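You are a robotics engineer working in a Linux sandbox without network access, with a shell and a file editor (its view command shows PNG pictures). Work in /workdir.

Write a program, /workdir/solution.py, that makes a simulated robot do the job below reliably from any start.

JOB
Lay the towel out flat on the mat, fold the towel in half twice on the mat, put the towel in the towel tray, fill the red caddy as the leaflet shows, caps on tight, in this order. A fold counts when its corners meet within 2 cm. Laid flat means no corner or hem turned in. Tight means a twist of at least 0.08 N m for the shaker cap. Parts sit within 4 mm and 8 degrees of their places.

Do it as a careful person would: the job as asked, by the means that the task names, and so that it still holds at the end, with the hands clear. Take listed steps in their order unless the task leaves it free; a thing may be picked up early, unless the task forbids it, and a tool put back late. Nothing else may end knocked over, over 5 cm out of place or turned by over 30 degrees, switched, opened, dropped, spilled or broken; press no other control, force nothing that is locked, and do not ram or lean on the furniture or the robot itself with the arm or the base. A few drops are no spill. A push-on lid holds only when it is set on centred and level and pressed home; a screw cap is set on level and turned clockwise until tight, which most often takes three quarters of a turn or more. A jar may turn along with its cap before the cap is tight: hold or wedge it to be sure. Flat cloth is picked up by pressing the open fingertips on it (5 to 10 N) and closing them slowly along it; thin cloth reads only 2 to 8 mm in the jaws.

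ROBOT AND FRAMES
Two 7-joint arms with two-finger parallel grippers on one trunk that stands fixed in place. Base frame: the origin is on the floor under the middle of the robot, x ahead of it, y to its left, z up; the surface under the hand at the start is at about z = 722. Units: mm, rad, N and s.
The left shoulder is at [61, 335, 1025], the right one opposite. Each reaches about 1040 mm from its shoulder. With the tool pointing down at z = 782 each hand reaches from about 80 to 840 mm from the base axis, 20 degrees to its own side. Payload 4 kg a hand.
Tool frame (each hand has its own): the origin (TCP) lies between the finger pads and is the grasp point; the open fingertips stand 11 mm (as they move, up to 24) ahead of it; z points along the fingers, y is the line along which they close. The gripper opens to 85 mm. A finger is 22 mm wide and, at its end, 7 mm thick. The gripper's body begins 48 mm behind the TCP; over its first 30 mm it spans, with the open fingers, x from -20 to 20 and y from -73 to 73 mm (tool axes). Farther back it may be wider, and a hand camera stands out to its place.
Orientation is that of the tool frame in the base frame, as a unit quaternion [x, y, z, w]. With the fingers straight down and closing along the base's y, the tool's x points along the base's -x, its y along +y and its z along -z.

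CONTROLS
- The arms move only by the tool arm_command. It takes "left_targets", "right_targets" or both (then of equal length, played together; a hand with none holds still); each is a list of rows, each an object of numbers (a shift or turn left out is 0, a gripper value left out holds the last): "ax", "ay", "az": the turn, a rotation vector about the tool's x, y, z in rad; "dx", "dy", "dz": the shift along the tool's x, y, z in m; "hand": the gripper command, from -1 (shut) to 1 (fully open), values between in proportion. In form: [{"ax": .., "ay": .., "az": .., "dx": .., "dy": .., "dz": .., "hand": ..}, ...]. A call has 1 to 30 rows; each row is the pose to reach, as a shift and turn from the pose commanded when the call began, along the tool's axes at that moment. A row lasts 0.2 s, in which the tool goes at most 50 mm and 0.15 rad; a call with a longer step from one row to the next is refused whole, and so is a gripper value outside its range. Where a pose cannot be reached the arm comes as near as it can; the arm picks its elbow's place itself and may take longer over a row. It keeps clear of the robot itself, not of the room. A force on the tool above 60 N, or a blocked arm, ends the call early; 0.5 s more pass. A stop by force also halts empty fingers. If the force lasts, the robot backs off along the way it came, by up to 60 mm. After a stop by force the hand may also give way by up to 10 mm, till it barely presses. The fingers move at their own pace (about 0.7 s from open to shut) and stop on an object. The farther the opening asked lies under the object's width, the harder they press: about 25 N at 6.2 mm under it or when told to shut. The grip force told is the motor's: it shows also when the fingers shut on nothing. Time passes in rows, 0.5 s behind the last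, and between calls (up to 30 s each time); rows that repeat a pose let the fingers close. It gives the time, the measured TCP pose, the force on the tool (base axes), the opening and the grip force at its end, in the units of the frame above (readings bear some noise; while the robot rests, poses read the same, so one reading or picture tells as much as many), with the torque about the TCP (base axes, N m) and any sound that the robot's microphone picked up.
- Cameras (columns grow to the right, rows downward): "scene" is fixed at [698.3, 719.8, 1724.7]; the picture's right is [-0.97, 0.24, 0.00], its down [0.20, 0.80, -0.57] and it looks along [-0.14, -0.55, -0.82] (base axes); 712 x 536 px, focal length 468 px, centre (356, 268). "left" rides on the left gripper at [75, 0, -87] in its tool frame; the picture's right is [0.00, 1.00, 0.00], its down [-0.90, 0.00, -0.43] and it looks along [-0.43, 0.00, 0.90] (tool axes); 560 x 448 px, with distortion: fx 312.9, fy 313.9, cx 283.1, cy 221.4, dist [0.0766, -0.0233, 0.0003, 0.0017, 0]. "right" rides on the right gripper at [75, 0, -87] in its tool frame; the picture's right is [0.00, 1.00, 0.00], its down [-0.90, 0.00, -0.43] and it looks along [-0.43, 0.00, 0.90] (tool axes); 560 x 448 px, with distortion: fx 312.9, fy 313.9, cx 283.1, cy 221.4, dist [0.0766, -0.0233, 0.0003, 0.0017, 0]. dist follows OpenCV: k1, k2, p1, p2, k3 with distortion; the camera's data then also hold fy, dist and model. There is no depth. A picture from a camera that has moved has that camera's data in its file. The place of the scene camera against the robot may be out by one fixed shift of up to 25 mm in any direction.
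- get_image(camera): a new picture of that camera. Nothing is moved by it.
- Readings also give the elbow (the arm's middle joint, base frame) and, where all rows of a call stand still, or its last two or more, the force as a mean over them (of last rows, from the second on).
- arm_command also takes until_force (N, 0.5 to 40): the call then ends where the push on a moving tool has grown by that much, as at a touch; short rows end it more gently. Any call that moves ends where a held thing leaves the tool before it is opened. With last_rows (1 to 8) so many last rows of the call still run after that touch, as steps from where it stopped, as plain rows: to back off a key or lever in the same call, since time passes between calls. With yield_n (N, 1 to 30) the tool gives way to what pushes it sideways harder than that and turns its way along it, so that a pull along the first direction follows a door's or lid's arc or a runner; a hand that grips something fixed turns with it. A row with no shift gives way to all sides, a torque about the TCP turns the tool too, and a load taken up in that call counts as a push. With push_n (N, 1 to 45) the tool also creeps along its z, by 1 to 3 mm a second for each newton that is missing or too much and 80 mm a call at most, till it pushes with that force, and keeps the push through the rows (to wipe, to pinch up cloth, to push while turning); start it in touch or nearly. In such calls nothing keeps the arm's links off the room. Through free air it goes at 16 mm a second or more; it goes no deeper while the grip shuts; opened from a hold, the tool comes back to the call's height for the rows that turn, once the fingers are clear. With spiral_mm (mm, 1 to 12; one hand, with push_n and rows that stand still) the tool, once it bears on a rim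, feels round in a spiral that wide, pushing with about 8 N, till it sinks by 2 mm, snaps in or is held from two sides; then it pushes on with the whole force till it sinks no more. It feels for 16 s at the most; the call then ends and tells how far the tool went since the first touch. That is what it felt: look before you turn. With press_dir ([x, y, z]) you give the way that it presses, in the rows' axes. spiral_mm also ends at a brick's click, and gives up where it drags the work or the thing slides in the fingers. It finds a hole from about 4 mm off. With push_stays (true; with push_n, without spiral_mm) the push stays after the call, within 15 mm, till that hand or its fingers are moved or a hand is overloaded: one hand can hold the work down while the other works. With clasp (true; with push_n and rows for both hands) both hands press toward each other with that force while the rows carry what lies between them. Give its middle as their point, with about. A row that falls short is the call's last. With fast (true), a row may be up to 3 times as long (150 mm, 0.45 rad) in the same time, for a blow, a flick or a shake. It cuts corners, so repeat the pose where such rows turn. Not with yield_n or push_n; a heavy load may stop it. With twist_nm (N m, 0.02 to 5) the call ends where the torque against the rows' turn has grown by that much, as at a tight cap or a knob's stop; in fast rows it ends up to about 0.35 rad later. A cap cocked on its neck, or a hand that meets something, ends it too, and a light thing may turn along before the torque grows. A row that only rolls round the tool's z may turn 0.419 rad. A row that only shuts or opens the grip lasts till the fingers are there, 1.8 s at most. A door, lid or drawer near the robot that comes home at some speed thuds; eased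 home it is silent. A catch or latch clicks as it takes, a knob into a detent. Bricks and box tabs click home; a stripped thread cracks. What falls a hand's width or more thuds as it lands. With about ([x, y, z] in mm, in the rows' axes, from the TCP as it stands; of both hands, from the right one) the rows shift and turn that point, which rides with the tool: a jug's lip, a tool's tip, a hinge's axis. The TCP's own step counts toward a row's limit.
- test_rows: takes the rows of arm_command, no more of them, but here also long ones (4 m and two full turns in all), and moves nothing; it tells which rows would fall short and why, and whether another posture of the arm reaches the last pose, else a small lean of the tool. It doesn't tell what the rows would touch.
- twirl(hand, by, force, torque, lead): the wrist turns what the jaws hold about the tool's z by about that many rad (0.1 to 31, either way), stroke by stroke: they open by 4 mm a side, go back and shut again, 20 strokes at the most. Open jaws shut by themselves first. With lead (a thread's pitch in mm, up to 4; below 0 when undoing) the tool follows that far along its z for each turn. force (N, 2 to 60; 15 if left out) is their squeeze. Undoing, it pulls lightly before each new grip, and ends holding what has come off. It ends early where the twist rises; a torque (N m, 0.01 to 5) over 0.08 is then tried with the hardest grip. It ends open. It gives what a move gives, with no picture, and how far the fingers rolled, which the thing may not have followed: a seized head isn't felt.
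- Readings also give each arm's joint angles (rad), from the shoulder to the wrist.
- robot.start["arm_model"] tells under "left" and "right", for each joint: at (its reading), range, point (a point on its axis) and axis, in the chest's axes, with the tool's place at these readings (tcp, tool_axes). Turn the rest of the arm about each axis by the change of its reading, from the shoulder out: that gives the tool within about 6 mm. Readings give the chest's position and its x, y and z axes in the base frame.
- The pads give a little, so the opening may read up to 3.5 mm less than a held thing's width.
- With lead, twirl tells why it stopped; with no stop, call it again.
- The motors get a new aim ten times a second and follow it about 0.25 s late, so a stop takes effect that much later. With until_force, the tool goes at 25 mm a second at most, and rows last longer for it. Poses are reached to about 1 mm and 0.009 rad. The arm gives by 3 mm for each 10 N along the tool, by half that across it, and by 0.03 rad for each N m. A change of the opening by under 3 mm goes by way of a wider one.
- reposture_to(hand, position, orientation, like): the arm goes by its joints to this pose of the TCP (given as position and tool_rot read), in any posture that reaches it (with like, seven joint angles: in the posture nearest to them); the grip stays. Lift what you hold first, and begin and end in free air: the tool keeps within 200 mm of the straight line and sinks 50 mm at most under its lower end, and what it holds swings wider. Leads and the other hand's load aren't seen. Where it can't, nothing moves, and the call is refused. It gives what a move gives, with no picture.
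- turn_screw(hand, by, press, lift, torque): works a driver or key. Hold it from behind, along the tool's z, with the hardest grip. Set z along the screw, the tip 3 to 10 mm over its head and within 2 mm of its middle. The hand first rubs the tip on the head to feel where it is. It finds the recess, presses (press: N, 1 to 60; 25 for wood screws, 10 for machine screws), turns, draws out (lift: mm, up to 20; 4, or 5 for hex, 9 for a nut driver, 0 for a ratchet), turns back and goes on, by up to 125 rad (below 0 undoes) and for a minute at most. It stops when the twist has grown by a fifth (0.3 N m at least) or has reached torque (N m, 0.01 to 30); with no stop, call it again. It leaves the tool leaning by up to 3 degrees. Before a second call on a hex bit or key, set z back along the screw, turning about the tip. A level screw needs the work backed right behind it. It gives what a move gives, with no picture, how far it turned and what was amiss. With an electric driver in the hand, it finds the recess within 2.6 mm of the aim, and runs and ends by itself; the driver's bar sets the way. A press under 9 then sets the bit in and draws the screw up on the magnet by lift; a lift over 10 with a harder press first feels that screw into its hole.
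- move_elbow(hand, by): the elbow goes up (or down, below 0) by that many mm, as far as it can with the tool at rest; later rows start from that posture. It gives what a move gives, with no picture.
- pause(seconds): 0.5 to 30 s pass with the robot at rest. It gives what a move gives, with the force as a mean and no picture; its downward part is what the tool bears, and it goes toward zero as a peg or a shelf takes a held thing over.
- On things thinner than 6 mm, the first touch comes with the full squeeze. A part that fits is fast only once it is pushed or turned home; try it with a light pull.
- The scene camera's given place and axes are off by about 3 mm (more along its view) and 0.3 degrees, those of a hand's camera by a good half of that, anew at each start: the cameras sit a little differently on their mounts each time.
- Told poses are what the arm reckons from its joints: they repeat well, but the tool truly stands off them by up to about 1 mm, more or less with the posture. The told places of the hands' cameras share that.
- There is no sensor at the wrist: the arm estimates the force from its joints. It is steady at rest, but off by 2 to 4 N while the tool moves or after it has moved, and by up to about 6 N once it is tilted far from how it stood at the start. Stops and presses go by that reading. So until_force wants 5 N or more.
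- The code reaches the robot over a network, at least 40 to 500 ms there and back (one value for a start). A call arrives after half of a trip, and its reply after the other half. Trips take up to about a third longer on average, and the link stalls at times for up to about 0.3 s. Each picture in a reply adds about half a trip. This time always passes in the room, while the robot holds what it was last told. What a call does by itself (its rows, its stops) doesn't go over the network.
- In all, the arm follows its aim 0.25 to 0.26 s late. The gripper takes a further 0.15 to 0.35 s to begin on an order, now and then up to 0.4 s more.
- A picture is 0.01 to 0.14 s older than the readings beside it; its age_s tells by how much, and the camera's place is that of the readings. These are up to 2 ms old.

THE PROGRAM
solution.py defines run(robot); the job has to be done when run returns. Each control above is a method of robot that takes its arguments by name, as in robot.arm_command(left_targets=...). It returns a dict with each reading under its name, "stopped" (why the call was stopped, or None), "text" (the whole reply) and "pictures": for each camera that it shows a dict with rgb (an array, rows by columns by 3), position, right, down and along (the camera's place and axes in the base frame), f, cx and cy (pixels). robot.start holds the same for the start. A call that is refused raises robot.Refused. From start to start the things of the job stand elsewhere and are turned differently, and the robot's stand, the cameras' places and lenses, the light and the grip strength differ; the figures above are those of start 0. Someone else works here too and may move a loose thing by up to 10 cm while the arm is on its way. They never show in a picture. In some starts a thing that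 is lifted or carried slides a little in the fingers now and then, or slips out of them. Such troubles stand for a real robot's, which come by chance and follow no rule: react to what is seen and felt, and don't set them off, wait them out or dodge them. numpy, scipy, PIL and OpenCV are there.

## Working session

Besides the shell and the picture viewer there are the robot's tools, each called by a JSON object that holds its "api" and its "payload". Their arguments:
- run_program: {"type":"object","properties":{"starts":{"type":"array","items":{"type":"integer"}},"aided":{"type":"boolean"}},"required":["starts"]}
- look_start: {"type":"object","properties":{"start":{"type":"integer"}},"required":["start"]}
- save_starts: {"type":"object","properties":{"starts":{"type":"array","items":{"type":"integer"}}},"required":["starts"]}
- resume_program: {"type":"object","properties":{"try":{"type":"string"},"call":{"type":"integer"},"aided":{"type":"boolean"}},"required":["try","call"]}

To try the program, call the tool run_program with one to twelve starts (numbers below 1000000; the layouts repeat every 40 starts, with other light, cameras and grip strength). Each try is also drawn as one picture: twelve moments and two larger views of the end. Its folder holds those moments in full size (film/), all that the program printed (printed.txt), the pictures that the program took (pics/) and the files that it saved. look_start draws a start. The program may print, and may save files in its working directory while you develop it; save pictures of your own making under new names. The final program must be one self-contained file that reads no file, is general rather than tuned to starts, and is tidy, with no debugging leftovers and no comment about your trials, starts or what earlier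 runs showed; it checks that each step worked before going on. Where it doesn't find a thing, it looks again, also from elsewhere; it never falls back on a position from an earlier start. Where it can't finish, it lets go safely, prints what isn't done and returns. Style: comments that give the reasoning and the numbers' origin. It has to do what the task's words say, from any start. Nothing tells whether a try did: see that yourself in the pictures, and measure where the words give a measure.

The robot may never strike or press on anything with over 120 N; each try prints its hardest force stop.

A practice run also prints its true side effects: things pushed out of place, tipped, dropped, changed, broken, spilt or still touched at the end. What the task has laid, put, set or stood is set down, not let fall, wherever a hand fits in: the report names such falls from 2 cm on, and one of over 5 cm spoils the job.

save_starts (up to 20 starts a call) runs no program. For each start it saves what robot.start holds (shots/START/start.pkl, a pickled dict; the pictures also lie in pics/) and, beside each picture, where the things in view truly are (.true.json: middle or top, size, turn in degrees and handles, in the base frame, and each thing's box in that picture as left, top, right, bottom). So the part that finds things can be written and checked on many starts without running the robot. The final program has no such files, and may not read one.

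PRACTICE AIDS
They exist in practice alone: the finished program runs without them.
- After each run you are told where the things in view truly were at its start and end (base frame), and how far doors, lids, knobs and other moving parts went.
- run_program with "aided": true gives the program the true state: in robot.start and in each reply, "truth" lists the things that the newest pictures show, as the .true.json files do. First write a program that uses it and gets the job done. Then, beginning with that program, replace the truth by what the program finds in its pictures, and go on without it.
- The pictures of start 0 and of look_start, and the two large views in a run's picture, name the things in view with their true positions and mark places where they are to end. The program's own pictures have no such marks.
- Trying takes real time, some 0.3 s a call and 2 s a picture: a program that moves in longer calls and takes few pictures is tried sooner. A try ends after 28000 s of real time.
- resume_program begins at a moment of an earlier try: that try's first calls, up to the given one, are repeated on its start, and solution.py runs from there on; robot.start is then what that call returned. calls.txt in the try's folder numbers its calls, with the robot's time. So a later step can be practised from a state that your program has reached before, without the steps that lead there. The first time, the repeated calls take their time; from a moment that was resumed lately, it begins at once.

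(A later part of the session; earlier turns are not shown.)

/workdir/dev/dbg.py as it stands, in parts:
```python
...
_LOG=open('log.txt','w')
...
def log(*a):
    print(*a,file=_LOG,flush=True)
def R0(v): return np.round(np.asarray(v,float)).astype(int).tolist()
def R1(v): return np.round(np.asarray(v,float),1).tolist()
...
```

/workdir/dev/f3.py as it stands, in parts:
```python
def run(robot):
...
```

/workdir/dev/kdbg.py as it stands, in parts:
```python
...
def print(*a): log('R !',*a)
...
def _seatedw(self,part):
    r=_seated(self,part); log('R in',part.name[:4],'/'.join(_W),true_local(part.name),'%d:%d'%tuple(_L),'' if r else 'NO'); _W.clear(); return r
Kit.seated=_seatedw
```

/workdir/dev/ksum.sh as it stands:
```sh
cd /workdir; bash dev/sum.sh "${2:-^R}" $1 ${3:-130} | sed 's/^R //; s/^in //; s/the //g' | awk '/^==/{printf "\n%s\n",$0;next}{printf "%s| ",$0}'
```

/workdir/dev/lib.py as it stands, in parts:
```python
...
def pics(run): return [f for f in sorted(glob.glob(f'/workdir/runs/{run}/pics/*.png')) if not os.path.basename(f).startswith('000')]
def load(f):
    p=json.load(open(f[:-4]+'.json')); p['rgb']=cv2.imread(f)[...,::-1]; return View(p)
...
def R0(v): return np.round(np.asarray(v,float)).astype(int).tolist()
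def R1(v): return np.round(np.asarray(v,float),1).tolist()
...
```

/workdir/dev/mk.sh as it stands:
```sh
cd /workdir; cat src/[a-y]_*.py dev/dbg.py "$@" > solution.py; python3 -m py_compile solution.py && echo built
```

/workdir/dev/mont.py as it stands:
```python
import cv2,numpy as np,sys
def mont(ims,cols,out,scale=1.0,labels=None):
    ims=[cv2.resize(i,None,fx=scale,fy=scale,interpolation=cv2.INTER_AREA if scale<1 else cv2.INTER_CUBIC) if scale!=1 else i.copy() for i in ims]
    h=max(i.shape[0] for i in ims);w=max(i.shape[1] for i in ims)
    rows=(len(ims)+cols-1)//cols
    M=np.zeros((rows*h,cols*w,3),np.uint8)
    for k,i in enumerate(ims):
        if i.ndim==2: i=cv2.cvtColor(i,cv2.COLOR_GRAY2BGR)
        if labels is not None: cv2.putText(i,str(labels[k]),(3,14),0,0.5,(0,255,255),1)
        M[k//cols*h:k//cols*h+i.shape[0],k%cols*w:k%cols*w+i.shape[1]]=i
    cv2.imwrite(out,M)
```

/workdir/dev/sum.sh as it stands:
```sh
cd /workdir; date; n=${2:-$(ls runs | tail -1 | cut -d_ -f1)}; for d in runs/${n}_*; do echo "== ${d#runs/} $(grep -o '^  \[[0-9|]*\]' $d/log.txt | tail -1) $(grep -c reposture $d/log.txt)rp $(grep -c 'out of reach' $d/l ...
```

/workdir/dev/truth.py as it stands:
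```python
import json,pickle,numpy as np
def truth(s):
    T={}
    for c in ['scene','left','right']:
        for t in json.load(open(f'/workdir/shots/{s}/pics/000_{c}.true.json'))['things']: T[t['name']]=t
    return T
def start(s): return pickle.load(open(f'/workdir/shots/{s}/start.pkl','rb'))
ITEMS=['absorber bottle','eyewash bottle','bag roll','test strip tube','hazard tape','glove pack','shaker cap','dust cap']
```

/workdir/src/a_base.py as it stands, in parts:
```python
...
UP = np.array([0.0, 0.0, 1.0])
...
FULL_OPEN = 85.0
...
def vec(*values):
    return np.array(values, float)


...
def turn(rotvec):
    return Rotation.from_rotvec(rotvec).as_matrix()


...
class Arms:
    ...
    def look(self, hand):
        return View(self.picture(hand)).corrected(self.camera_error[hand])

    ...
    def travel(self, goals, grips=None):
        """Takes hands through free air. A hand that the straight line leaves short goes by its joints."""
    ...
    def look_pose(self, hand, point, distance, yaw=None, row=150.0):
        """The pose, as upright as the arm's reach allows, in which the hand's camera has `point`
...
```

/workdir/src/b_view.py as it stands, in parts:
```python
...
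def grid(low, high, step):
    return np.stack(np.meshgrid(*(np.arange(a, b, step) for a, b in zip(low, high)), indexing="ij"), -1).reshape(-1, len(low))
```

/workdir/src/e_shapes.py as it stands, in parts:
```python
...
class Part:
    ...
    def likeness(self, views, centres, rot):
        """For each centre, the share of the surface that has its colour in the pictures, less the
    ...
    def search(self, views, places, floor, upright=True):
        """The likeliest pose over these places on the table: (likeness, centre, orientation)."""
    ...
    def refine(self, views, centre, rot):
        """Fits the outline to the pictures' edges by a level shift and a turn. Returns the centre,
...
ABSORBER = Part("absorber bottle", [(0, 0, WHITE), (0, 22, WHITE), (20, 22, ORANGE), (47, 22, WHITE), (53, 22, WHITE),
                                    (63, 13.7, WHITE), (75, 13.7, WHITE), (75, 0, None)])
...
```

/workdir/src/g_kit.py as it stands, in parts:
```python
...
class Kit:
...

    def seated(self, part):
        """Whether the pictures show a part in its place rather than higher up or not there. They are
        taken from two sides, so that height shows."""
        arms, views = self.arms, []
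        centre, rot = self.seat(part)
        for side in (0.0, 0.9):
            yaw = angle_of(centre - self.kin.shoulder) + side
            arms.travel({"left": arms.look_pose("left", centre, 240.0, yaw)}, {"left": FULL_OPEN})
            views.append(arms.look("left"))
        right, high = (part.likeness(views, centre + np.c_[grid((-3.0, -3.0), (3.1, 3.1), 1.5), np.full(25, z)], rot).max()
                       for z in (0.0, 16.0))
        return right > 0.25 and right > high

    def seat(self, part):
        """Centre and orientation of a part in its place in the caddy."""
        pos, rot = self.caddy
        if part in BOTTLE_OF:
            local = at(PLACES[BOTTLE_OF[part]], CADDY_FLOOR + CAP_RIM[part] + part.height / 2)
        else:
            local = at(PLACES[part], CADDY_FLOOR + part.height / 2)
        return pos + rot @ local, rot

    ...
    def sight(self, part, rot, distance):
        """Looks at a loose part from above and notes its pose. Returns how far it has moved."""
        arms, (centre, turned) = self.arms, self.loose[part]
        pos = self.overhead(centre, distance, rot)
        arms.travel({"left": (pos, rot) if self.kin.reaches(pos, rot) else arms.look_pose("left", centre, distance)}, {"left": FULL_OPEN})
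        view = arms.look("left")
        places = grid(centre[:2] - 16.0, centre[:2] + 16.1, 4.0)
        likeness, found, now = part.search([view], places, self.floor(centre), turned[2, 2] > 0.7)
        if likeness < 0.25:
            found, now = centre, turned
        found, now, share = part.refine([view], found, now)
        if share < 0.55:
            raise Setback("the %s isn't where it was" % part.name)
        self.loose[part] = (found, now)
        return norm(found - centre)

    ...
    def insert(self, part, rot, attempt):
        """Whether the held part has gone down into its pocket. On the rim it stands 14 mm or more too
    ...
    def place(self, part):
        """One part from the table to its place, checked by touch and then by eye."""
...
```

```bash
cd /workdir && sed -n 270,352p src/d_towel.py; ls start0/pics; cat start0/pics/000_scene.json | head -c 1500; ls shots | head -50 | tr '\n' ' '
```

```text
            self.rise(holders, 130.0)
        return holders

    def shed(self, hand):
        """Cloth can catch in a gripper's linkage and then hangs on with the jaws open. Held high, it
        fills that hand's picture. The other hand pulls it off."""
        arms, other = self.arms, OTHER[hand]
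        arms.travel({hand: (at(self.hub, HANG_Z - 60.0), inward(hand, 1.2)), other: self.park(other)}, {h: FULL_OPEN for h in HANDS})
        if arms.look(hand).towel_mask.mean() < 0.04:
            return
        arms.travel({hand: (at(self.hub, HANG_Z), inward(hand, 1.2))})
        self.take_lowest_corner(other, HANG_Z - 400.0)
        for width, force in ((300.0, 30.0), (640.0, 22.0)):
            arms.move_both({h: (at(self.hub + vec(-40.0, SIDE[h] * width / 2), 1240.0), inward(h, 1.3)) for h in HANDS},
                           step=20.0, until_force=force)
        arms.travel({other: (at(self.hub, 1280.0), inward(other, 1.2)), hand: self.park(hand)})
        self.put_down()

    def let_go(self):
        """After a setback: the towel on the table and both hands free of it."""
        for hand in self.put_down():
            self.shed(hand)

    # From a heap to a towel held by a short edge.

    def lift_heap(self, outline, obstacles, floor=MAT_Z):
        """The left hand takes the heap near its rim, since a towel hung by its rim has one clearly
        lowest corner. Places where it has missed before count as worse."""
        arms, shoulder = self.arms, self.arms.kin["left"].shoulder[:2]
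        inner = [p + left_of(unit(q - p)) * 22.0 for p, q in zip(outline.points[::4], np.roll(outline.points, -4, 0)[::4])]
        polygon = outline.points.astype(np.float32)
        inner = [p for p in inner if cv2.pointPolygonTest(polygon, tuple(map(float, p)), True) > 19.0] or [outline.middle]

        def cost(xy):
            nearest = np.linalg.norm(obstacles[:, :2] - xy, axis=1).min(initial=1e3)
            return (norm(xy - shoulder) + 0.7 * abs(xy[1] - outline.middle[1]) + 3.0 * max(70.0 - nearest, 0.0)
                    + sum(200.0 for p in self.tried if norm(p - xy) < 45.0))
        for xy, aside in itertools.product(sorted(inner, key=cost), (0.0, 0.7, -0.7)):
            yaw = angle_of(xy - shoulder) + aside
            try:
                pos, rot = self.pinching("left", xy, yaw, z=floor)
            except Setback:
                continue
            if all(hand_clearance(pos - rot[:, 2] * back, rot, 60.0, obstacles) > 8.0 for back in (0.0, 40.0, 80.0)):
                break
        else:
            raise Setback("the hand has no room at the towel")
        self.tried.append(xy)
        arms.travel({"left": (pos - rot[:, 2] * 130.0, rot)}, {"left": 60.0})
        self.pinch({"left": (pos, rot)}, opening=60.0)
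        # Up over the heap's middle, so that the towel peels off and sweeps over nothing beside it.
        middle = (xy + outline.middle) / 2
        self.sweep([{"left": self.holding("left", at(p, z), yaw)} for p, z in
                    ((xy, 830.0), (middle, 980.0), (0.75 * middle + 0.25 * self.hub, 1180.0))])
        arms.travel({"left": (at(self.hub, HANG_Z), inward("left", 1.2))})
        self.check_hold(["left"])

    def lowest_point(self, views):
        """The towel's point that is lowest as seen from the line between the cameras: all pictures
        show that same point, so its place is sharp."""
        origin = views[0].origin
        level = at(unit(self.hub - origin[:2]), 0.0)

        def elevation(points):
            return (points[:, 2] - origin[2]) / ((points - origin) @ level)
        points = carve(views, grid(at(self.hub - 150.0, HANG_Z - 540.0), at(self.hub + 150.0, HANG_Z - 100.0), 4.0))
        if len(points) < 200:
            raise Setback("the hanging towel isn't in view")
        # Specks that hang free of the towel aren't part of it.
        cells = np.round((points - points.min(0)) / 4.0).astype(int)
        solid = np.zeros(cells.max(0) + 1, bool)
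        solid[tuple(cells.T)] = True
        labels = ndimage.label(ndimage.binary_dilation(solid), np.ones((3, 3, 3)))[0][tuple(cells.T)]
        points = points[labels == np.argmax(np.bincount(labels))]
        rough = points[np.argmin(elevation(points))]
        points = np.vstack([rough, carve(views, grid(rough - 21.0, rough + 21.0, 1.5))])
        return np.median(points[elevation(points) < elevation(points).min() + 0.008], axis=0)

    def lowest_corner(self, taker, guess):
        """Three pictures from side by side, with the camera a little under the corner."""
        arms, rot = self.arms, inward(taker, 1.5)
        camera_z = guess - 12.0
        for _ in range(3):
000_left.json
000_left.png
000_right.json
000_right.png
000_scene.json
000_scene.png
{"position": [698.3, 719.8, 1724.7], "right": [-0.97, 0.2432, 0.0], "down": [0.2001, 0.7979, -0.5686], "along": [-0.1383, -0.5515, -0.8226], "f": 467.9, "cx": 356.0, "cy": 268.0, "age_s": 0.1}0 1 10 11 12 13 14 15 16 17 18 19 2 20 21 22 23 24 25 26 27 28 29 3 30 31 32 33 34 35 36 37 38 39 4 5 6 7 8 9 
```

```bash
cd /workdir && python3 - <<'E'
s=open('dev/dbg.py').read()
s=s.replace("    print(*a,file=_LOG,flush=True)\n","    _LOG.write(' '.join(str(x) for x in a)+'\\n'); _LOG.flush()\n")
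open('dev/dbg.py','w').write(s)
E
cat dev/f3.py; bash dev/mk.sh dev/kdbg.py dev/f3.py
```

```text
def run(robot):
    try:
        A=Arms(robot)
        for t in robot.start.get('truth') or []: TRUTH[t['name']]=t
        K=Kit(A,vec(*TRUTH['mat']['top'][:2])); T=Towel(A,K.mat)
        A.travel({'right':T.park('right')})
        K.scan(); log('R cal',K.calibrate())
        o=T.find(K.mat+(150,130)); K.towel=o.points; log('R way',[p.name[:4] for p in K.in_the_way(440.0)]); log('R clear',K.clear(o,440.0))
        for part in PARTS:
            if part in K.loose and BOTTLE_OF.get(part,part) in K.filled+[part]: K.persist(part,K.place)
        log('R done',len(K.filled))
    except Exception: log('R EXC',traceback.format_exc()[-400:].replace('\n','|'))
built
```

{"api": "run_program", "payload": {"starts": [41], "aided": true}}

```text
start 41: the program ran to its end; ended at 1204 s after 720 calls; force stops 0; side effects: none; picture: runs/104_start41/film.png
truly, at the start (base frame, mm): towel middle [773.0, 80.0, 743.0], its own corners [[738.0, 155.0, 725.0], [832.0, 109.0, 728.0], [798.0, 44.0, 767.0], [674.0, -12.0, 723.0]], 27% lying open; mat top [650.0, 5.0, 722.0], turned -90.0 degrees; tray top [560.0, -390.0, 724.0], turned -90.0 degrees; spill kit caddy middle [492.0, 299.0, 738.0], turned -126.0 degrees; absorber bottle middle [862.0, 295.0, 757.0], turned 87.0 degrees; eyewash bottle middle [719.0, 444.0, 757.0], turned -5.0 degrees; bag roll middle [774.0, 395.0, 755.0], turned -167.0 degrees; test strip tube middle [630.0, 402.0, 750.0], turned -101.0 degrees; hazard tape middle [661.0, 311.0, 729.0], turned 166.0 degrees; glove pack middle [814.0, 521.0, 750.0], turned 11.0 degrees; shaker cap middle [546.0, 494.0, 727.0], turned 113.0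 degrees; dust cap middle [628.0, 224.0, 732.0], turned 76.0 degrees; towel tray middle [560.0, -390.0, 735.0], turned -90.0 degrees
truly, at the end (base frame, mm): towel middle [773.0, 80.0, 743.0], its own corners [[738.0, 155.0, 725.0], [832.0, 109.0, 728.0], [798.0, 44.0, 767.0], [674.0, -12.0, 723.0]], 27% lying open; mat top [650.0, 5.0, 722.0], turned -90.0 degrees; tray top [560.0, -390.0, 724.0], turned -90.0 degrees; spill kit caddy middle [495.0, 318.0, 737.0], turned -133.0 degrees; absorber bottle middle [613.0, 153.0, 744.0], turned 131.0 degrees; eyewash bottle middle [508.0, 291.0, 764.0], turned -7.0 degrees; bag roll middle [472.0, 254.0, 762.0], turned 173.0 degrees; test strip tube middle [428.0, 289.0, 757.0], turned -114.0 degrees; hazard tape middle [515.0, 382.0, 735.0], turned 119.0 degrees; glove pack middle [477.0, 341.0, 754.0], turned 48.0 degrees; shaker cap middle [546.0, 494.0, 727.0], turned 113.0 degrees; dust cap middle [628.0, 224.0, 732.0], turned 76.0 degrees; towel tray middle [560.0, -390.0, 735.0], turned -90.0 degrees; lockout padlock middle [490.0, -743.0, 755.0], turned -8.0 degrees
```

```bash
cd /workdir && bash dev/ksum.sh 104 '^R' 200
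```

```text
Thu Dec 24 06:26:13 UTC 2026| 
== 104_start41   [1203|1156] 0rp 0oor
scan 8 of 8  cpu 3| cal True| way []| clear True| haza 2 [1,-2,3,1] 61:61 | abso 4 [-1,-1,4,1] 72:82 NO| ! absorber bottle doesn't sit in its place| scan 7 of 7  cpu 8| ! absorber bottle doesn't go into its place| scan 7 of 7  cpu 8| ! absorber bottle doesn't go into its place| scan 7 of 7 {'absor': (10,0,56)} cpu 8| ! absorber bottle isn't where it was| scan 7 of 7 {'absor': (1,0,90)} cpu 8| ! absorber bottle isn't where it was| scan 7 of 7 {'absor': (1,0,90)} cpu 8| ! absorber bottle isn't where it was| eyew x20/x20/x20/x19/1 [-1,-1,6,1] 89:94 NO| ! eyewash bottle doesn't sit in its place| scan 7 of 7 {'absor': (1,0,90)} cpu 14| eyew 1 [-2,-1,6,1] 86:89 NO| ! eyewash bottle doesn't sit in its place| scan 7 of 7 {'absor': (1,0,90)} cpu 14| eyew 1 [-1,0,6,1] 81:85 NO| ! eyewash bottle doesn't sit in its place| scan 7 of 7 {'absor': (1,0,90)} cpu 14| eyew 1 [-1,0,6,1] 89:97 NO| ! eyewash bottle doesn't sit in its place| scan 7 of 7 {'absor': (1,0,90)} cpu 14| eyew 1 [-2,-1,6,1] 89:93 NO| ! eyewash bottle doesn't sit in its place| scan 7 of 7 {'absor': (2,0,90)} cpu 11| eyew 1 [-1,0,6,1] 86:93 NO| ! eyewash bottle doesn't sit in its place| bag  1 [-1,-2,6,1] 90:87 | glov 1 [-1,-2,5,1] 88:97 NO| ! glove pack doesn't sit in its place| scan 6 of 6 {'absor': (1,0,90)} cpu 11| ! glove pack doesn't go into its place| scan 6 of 6 {'glove': (3,1,59),'absor': (1,0,90)} cpu 58| ! glove pack doesn't go into its place| scan 6 of 6 {'glove': (3,1,180),'absor': (1,0,90)} cpu 21| glov x15/x15/x19/x18/0 [-1,0,5,179] 96:99 NO| ! glove pack doesn't sit in its place| scan 6 of 6 {'glove': (5,1,179),'absor': (1,0,90)} cpu 15| ! glove pack doesn't go into its place| scan 6 of 6 {'glove': (3,1,65),'absor': (1,0,90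)} cpu 8| ! glove pack isn't where it was| test x15/x14/2 [1,-1,6,1] 90:85 | done 3| 
```

View /workdir/runs/104_start41/film.png

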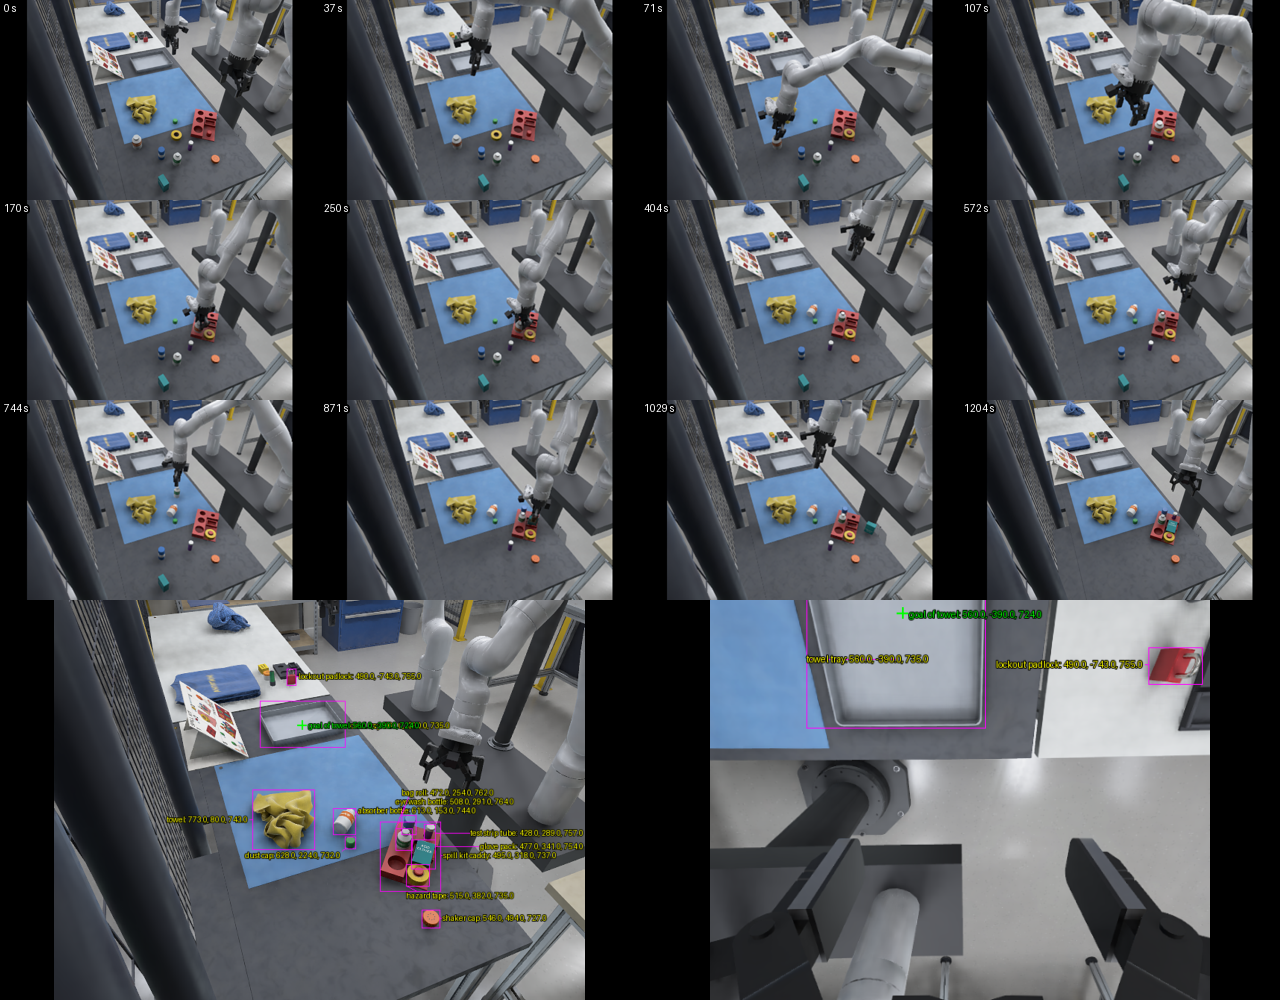

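```bash
cd /workdir && cat dev/lib.py; grep -n -E "^R|pic|^[<>]" runs/104_start41/log.txt | sed -n 1,200p | cut -c1-110 | awk 'NR>=14 && NR<=150' | tr '\n' ';' | cut -c1-5000
```

```text
import sys,glob,json,os,re;sys.path.insert(0,'/workdir/dev')
exec(''.join(open(f).read() for f in sorted(glob.glob('/workdir/src/[a-y]_*.py'))))
from truth import truth,start,ITEMS
from mont import mont
def pics(run): return [f for f in sorted(glob.glob(f'/workdir/runs/{run}/pics/*.png')) if not os.path.basename(f).startswith('000')]
def load(f):
    p=json.load(open(f[:-4]+'.json')); p['rgb']=cv2.imread(f)[...,::-1]; return View(p)
def bgr(v): return np.ascontiguousarray(v.rgb[...,::-1].astype(np.uint8))
def dot(im,p,c=(0,0,255),r=4): cv2.circle(im,(int(round(p[0])),int(round(p[1]))),r,c,1)
def R0(v): return np.round(np.asarray(v,float)).astype(int).tolist()
def R1(v): return np.round(np.asarray(v,float),1).tolist()
def logpics(run):
    """[(file, truth corners or None, previous log line)]"""
    L=open(f'/workdir/runs/{run}/log.txt').read().split('\n'); fs=pics(run); out=[]
    for i,l in enumerate(L):
        if l.startswith('  pic'):
            m=re.search(r'T (\[\[.*\]\])',l); out.append([None,np.array(eval(m.group(1)),float) if m else None,L[i-1]])
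    for o,f in zip(out,fs[-len(out):]): o[0]=f
    return out
def dataset(n='019'):
    out={}
    for d in sorted(glob.glob(f'/workdir/runs/{n}_*')):
        run=d.split('/')[-1]; M=json.load(open(d+'/meta.json')); fs=pics(run)[-len(M['meta']):]
        out[int(run.split('start')[1])]=([dict(m,file=f) for m,f in zip(M['meta'],fs)],M['truth'])
    return out
def before(run,key,n=1):
    """files of the n pictures taken last before each log line matching key"""
    L=open(f'/workdir/runs/{run}/log.txt').read().split('\n'); fs=pics(run); tot=sum(l.startswith('  pic') for l in L); fs=fs[-tot:]; k=-1; out=[]
    for l in L:
        if l.startswith('  pic'): k+=1
        if re.search(key,l): out+=fs[max(k-n+1,0):k+1]
    return out
def runs(n): return [d.split('/')[-1] for d in sorted(glob.glob(f'/workdir/runs/{n}_*'))]
PAL=np.array([(0,0,0),(255,255,255),(0,0,255),(0,128,255),(0,255,255),(0,200,0),(180,180,0),(255,60,0),(200,0,150)],np.uint8)
25:  pic 10 left;26:< calibrate True;27:R cal True;29:  pic 11 left;30:R way [];31:R clear True;32:> sight hazard tape [[1.0, 0.2, -0.0], [0.2, -1.0, -0.0], [-0.0, -0.0, -1.0]] 220.0;34:  pic 12 left;35:< sight 1.55;37:  pic 13 left;42:> look_at_caddy [[0.9, -0.4, -0.0], [-0.4, -0.9, 0.0], [-0.0, -0.0, -1.0]];44:  pic 14 left;45:< look_at_caddy 0.94;46:> lower [503.0, 364.1, 733.3] [[0.9, -0.4, -0.0], [-0.4, -0.9, 0.0], [-0.0, -0.0, -1.0]] 40.0;50:< lower None;53:> look_at_caddy [[0.9, -0.4, -0.0], [-0.4, -0.9, -0.0], [0.0, 0.0, -1.0]];55:  pic 15 left;56:< look_at_caddy 0.28;58:  pic 16 left;60:  pic 17 left;61:R in haza 2 [1,-2,3,1] 61:61 ;62:> sight absorber bottle [[1.0, -0.1, 0.3], [-0.1, -1.0, -0.0], [0.3, 0.0, -1.0]] 220.0;64:  pic 18 left;65:< sight 2.02;67:  pic 19 left;72:> look_at_caddy [[0.6, 0.8, 0.2], [0.8, -0.6, 0.2], [0.3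, 0.0, -1.0]];74:  pic 20 left;75:< look_at_caddy 0.96;76:> lower [545.2, 325.6, 762.3] [[0.6, 0.8, 0.2], [0.8, -0.6, 0.2], [0.3, 0.0, -1.0]] 40.0;80:< lower None;84:> look_at_caddy [[0.6, 0.8, 0.2], [0.8, -0.6, 0.2], [0.3, -0.0, -1.0]];86:  pic 21 left;87:< look_at_caddy 0.63;89:  pic 22 left;91:  pic 23 left;92:R in abso 4 [-1,-1,4,1] 72:82 NO;93:R ! the absorber bottle doesn't sit in its place;94:> recover;96:< recover None;97:> scan;99:  pic 24 left;101:  pic 25 left;103:  pic 26 left;105:  pic 27 left;107:  pic 28 left;109:  pic 29 left;110:< scan None;111:R scan 7 of 7  cpu 8;112:> sight absorber bottle [[1.0, -0.1, -0.0], [-0.1, -1.0, 0.0], [-0.0, -0.0, -1.0]] 220.0;114:  pic 30 left;115:< sight 2.74;117:  pic 31 left;122:> look_at_caddy [[1.0, -0.1, -0.0], [-0.1, -1.0, 0.0], [-0.0, -0.0, -1.0]];124:  pic 32 left;125:< look_at_caddy 2.24;126:> lower [544.8, 326.3, 763.1] [[1.0, -0.1, -0.0], [-0.1, -1.0, 0.0], [-0.0, -0.0, -1.0]] 40.0;130:< lower None;133:> look_at_caddy [[1.0, -0.1, -0.0], [-0.1, -1.0, 0.0], [-0.0, -0.0, -1.0]];135:  pic 33 left;136:< look_at_caddy 0.42;137:> lower [544.7, 326.5, 763.0] [[1.0, -0.1, -0.0], [-0.1, -1.0, 0.0], [-0.0, -0.0, -1.0]] 40.0;141:< lower None;145:R ! the absorber bottle doesn't go into its place;146:> recover;148:> lower [546.5, 327.3, 783.1] [[1.0, -0.1, -0.0], [-0.1, -1.0, -0.0], [-0.0, 0.0, -1.0]] 22.0;152:< lower None;156:< recover None;157:> scan;159:  pic 34 left;161:  pic 35 left;163:  pic 36 left;165:  pic 37 left;167:  pic 38 left;169:  pic 39 left;170:< scan None;171:R scan 7 of 7  cpu 8;172:> sight absorber bottle [[1.0, 0.1, -0.0], [0.1, -1.0, -0.0], [-0.0, -0.0, -1.0]] 220.0;174:  pic 40 left;175:< sight 2.91;177:  pic 41 left;182:> look_at_caddy [[1.0, 0.1, -0.0], [0.1, -1.0, -0.0], [-0.0, -0.0, -1.0]];184:  pic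 42 left;185:< look_at_caddy 1.92;186:> lower [543.7, 327.5, 763.2] [[1.0, 0.1, -0.0], [0.1, -1.0, -0.0], [-0.0, -0.0, -1.0]] 40.0;190:< lower None;193:> look_at_caddy [[1.0, 0.1, -0.0], [0.1, -1.0, -0.0], [-0.0, -0.0, -1.0]];195:  pic 43 left;196:< look_at_caddy 0.64;197:> lower [543.5, 327.9, 763.1] [[1.0, 0.1, -0.0], [0.1, -1.0, -0.0], [-0.0, -0.0, -1.0]] 40.0;201:< lower None;205:R ! the absorber bottle doesn't go into its place;206:> recover;208:> lower [545.4, 328.8, 783.2] [[1.0, 0.1, -0.0], [0.1, -1.0, -0.0], [-0.0, 0.0, -1.0]] 22.0;212:< lower None;216:< recover None;217:> scan;219:  pic 44 left;221:  pic 45 left;223:  pic 46 left;225:  pic 47 left;227:  pic 48 left;229:  pic 49 left;230:< scan None;231:R scan 7 of 7 {'absor': (10, 0, 56)} cpu 8;232:> set_aside absorber bottle -55.0;233:> sight absorber bottle [[0.7, 0.7, -0.3], [0.7, -0.7, -0.3], [-0.4, -0.0, -0.9]] 220.0;235:  pic 50 left;236:< sight 4.25;238:  pic 51 left;243:> lower [580.0, 125.0, 759.5] [[0.3, 0.6, 0.7], [0.2, -0.8, 0.5], [0.9, 0.0, -0.4]] 22.0;247:< lower None;250:< set_aside None;251:> sight absorber bottle [[0.9, -0.4, -0.0], [-0.4, -0.9, 0.0], [-0.0, 0.0, -1.0]] 220.0;253:  pic 52 left;254:R ! the absorber bottle isn't where it was;255:> recover;257:< recover None;258:> scan;260:  pic 53 left;262:  pic 54 left;264:  pic 55 left;266:  pic 56 left;268:  pic 57 left;270:  pic 58 left;271:< scan None;272:R scan 7 of 7 {'absor': (1, 0, 90)} cpu 8;273:> set_aside absorber bottle -55.0;274:> sight absorber bottle [[0.7, 0.7, -0.3], [0.7, -0.7, -0.3], [-0.4, -0.0, -0.9]] 220.0;276:  pic 59 left;277:R ! the absorber bottle isn't where it was;278:> recover;280:< recover None;281:> scan;283:  pic 60 left;285:  pic 61 left;287:  pic 62 left;289:  pic 63 left;
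```

```bash
cd /workdir && cat dev/mont.py | head -20; python3 - <<'E'
import sys; sys.path.insert(0,'dev')
from lib import *
fs=pics('104_start41'); print(len(fs), fs[:3])
ims=[cv2.imread(fs[i-1]) for i in (22,23,30,50,52,59)]
cv2.imwrite('/tmp/m.png',np.vstack([np.hstack(ims[:3]),np.hstack(ims[3:])]))
E
```

```text
import cv2,numpy as np,sys
def mont(ims,cols,out,scale=1.0,labels=None):
    ims=[cv2.resize(i,None,fx=scale,fy=scale,interpolation=cv2.INTER_AREA if scale<1 else cv2.INTER_CUBIC) if scale!=1 else i.copy() for i in ims]
    h=max(i.shape[0] for i in ims);w=max(i.shape[1] for i in ims)
    rows=(len(ims)+cols-1)//cols
    M=np.zeros((rows*h,cols*w,3),np.uint8)
    for k,i in enumerate(ims):
        if i.ndim==2: i=cv2.cvtColor(i,cv2.COLOR_GRAY2BGR)
        if labels is not None: cv2.putText(i,str(labels[k]),(3,14),0,0.5,(0,255,255),1)
        M[k//cols*h:k//cols*h+i.shape[0],k%cols*w:k%cols*w+i.shape[1]]=i
    cv2.imwrite(out,M)
215 ['/workdir/runs/104_start41/pics/004_left.png', '/workdir/runs/104_start41/pics/007_left.png', '/workdir/runs/104_start41/pics/009_left.png']
```

View /tmp/m.png

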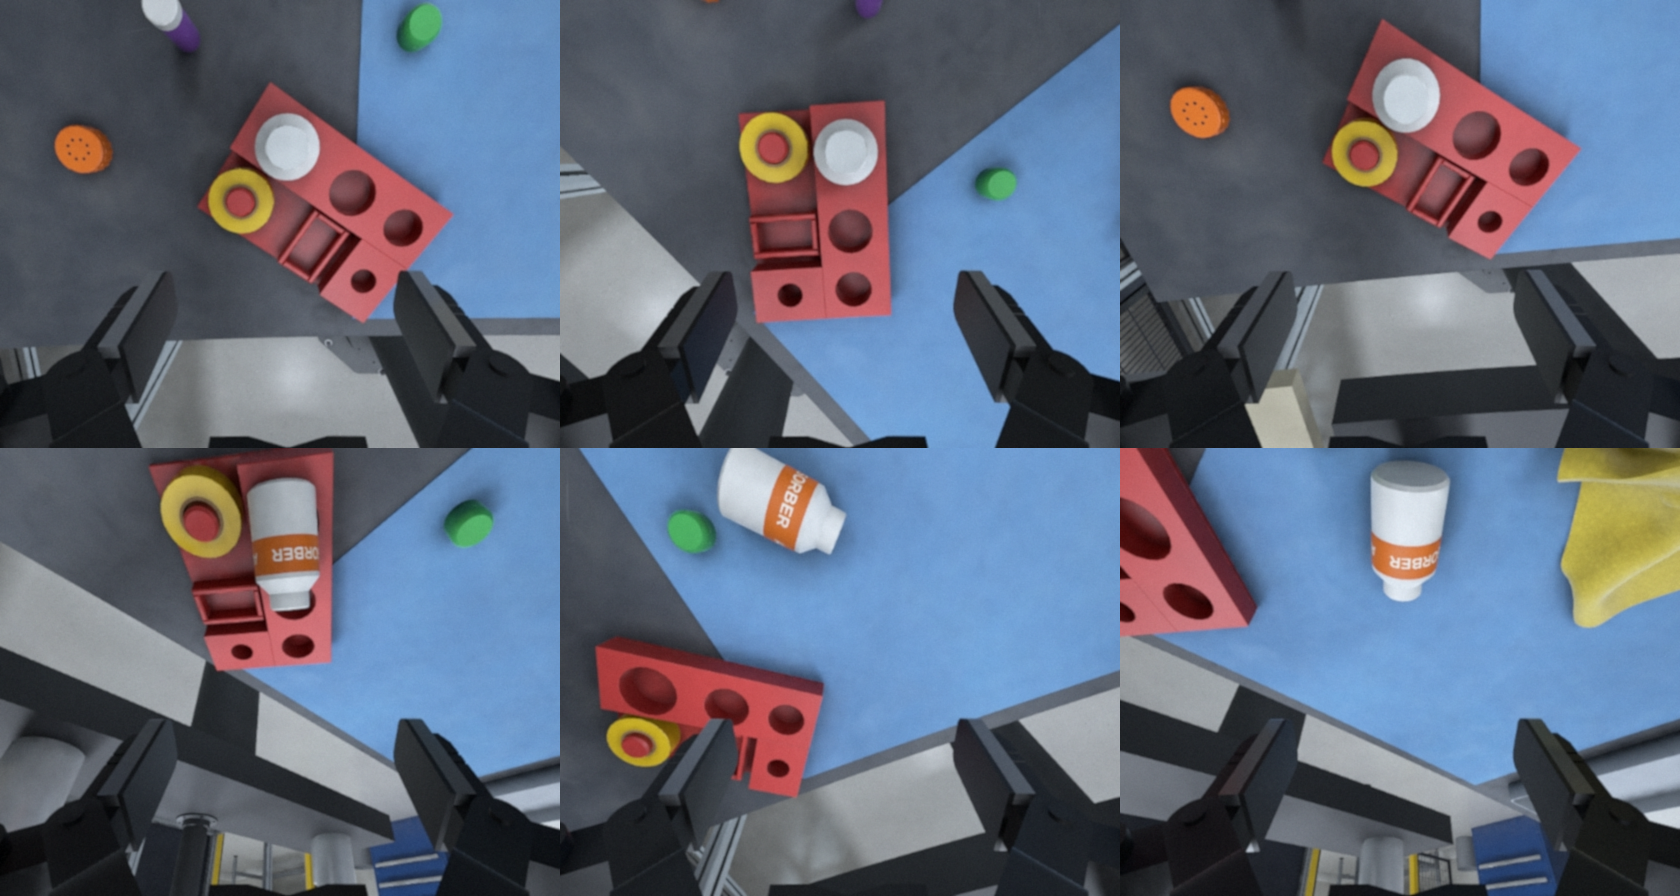

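```bash
cd /workdir && grep -n -A14 "set_aside absorber" runs/104_start41/log.txt | sed -n 1,22p | cut -c1-200; python3 - <<'E'
import sys; sys.path.insert(0,'dev')
from lib import *
fs=pics('104_start41')
for n,c0,fl in ((59,(613,153),722),(52,(613,153),722),(50,(540,320),745)):
    v=load(fs[n-1])
    places=grid(vec(*c0)-20,vec(*c0)+20,4.0)
    l,c,r=ABSORBER.search([v],places,fl,False); print(n,round(l,2),R0(c),R1(r[:,2]))
    if c is None: continue
    for flip in (0,np.pi):
        rr=turn(UP*flip)@r
        cs=c+np.c_[grid((-12,-12),(12.1,12.1),2.0),np.zeros(169)]; s=ABSORBER.likeness([v],cs,rr); cc=cs[np.argmax(s)]
        f,now,share=ABSORBER.refine([v],cc,rr); print('  ',round(s.max(),2),R0(cc),R0(f),R1(now[:,2]),round(share,2))
E
```

```text
232:> set_aside absorber bottle -55.0
233-> sight absorber bottle [[0.7, 0.7, -0.3], [0.7, -0.7, -0.3], [-0.4, -0.0, -0.9]] 220.0
234-  [284|287] n12 l [534,320,915]>[534,320,916] w85.0 F[-1,-2,-1]  
235-  pic 50 left
236-< sight 4.25
237-  [285|289] n2 l [546,334,845]>[547,334,845] w85.0 F[0,0,1]  
238-  pic 51 left
239-  [287|290] n1 l [546,334,837]>[546,334,838] w58.5 F[1,0,1]  
240-  [290|292] n11 l [546,334,777]>[548,334,778] w58.5 F[0,0,1] {'until_force': 9.0} 
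241-  [291|294] n1 l [548,334,778]>[547,334,778] w43.3 F[0,0,1]  
242-  [293|295] n3 l [547,334,890]>[546,334,889] w43.3 F[0,0,-3]  
243-> lower [580.0, 125.0, 759.5] [[0.3, 0.6, 0.7], [0.2, -0.8, 0.5], [0.9, 0.0, -0.4]] 22.0
244-  [296|297] n12 l [572,119,878]>[573,120,878] w43.3 F[0,0,-3]  
245-  [302|301] n2 l [572,119,790]>[571,118,790] w43.3 F[0,0,-2]  
246-  [303|302] n11 l [572,119,763]>[571,119,783] w43.3 F[0,1,-2] {'until_force': 6.0} ["stopped in row 6 (left hand): the force on the tool changed by as much as was asked; the commanded pose now lie
--
273:> set_aside absorber bottle -55.0
274-> sight absorber bottle [[0.7, 0.7, -0.3], [0.7, -0.7, -0.3], [-0.4, -0.0, -0.9]] 220.0
275-  [336|330] n12 l [606,150,891]>[606,149,891] w84.6 F[0,-1,0]  
276-  pic 59 left
277-R ! the absorber bottle isn't where it was
278-> recover
59 0.76 [609, 153, 744] [-0.7, -0.7, 0.0]
   0.76 [609, 153, 744] [611, 154, 744] [-0.8, -0.7, 0.0] 0.85
   0.72 [613, 153, 744] [614, 157, 744] [0.6, 0.8, 0.0] 0.43
52 0.79 [613, 156, 744] [0.9, 0.5, 0.0]
   0.75 [613, 156, 744] [613, 156, 744] [0.8, 0.6, 0.0] 0.63
   0.77 [607, 152, 744] [611, 155, 744] [-0.7, -0.7, 0.0] 0.72
50 0.82 [540, 326, 767] [0.7, 0.7, 0.0]
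   0.79 [540, 326, 767] [539, 327, 767] [0.7, 0.7, 0.0] 0.58
   0.75 [536, 322, 767] [532, 318, 767] [-0.6, -0.8, 0.0] 0.73
```

```bash
cd /workdir && python3 - <<'E'
s=open('src/g_kit.py').read()
a=s.index("    def seated(self, part):"); b=s.index("    def seat(self, part):")
s=s[:a]+'''    def seated(self, part):
        """Whether a picture from above shows a part in its place. That it is all the way down has been felt."""
        arms, (centre, rot) = self.arms, self.seat(part)
        arms.travel({"left": arms.look_pose("left", centre, 240.0)}, {"left": FULL_OPEN})
        centres = centre + np.c_[grid((-3.0, -3.0), (3.1, 3.1), 1.5), np.zeros(25)]
        return part.likeness([arms.look("left")], centres, rot).max() > 0.3

'''+s[b:]
s=s.replace('''        found, now, share = part.refine([view], found, now)
''','''        starts = [(found, now)]
        if now[2, 2] < 0.7:     # which end of a lying bottle is its neck shows only in its outline
            starts = [(found + now[:, 2] * d, turn(UP * flip) @ now) for d in (-5.0, 0.0, 5.0) for flip in (0.0, np.pi)]
        found, now, share = max((part.refine([view], *start) for start in starts), key=lambda fit: fit[2])
''')
open('src/g_kit.py','w').write(s)
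s=open('dev/kdbg.py').read()
s=s.replace("'%d:%d'%tuple(_L)","_L[-1]")
s=s[:s.index("def run(robot)")] if "def run(robot)" in s else s
open('dev/kdbg.py','w').write(s)
E
bash dev/mk.sh dev/kdbg.py dev/f3.py
```

```text
built
```

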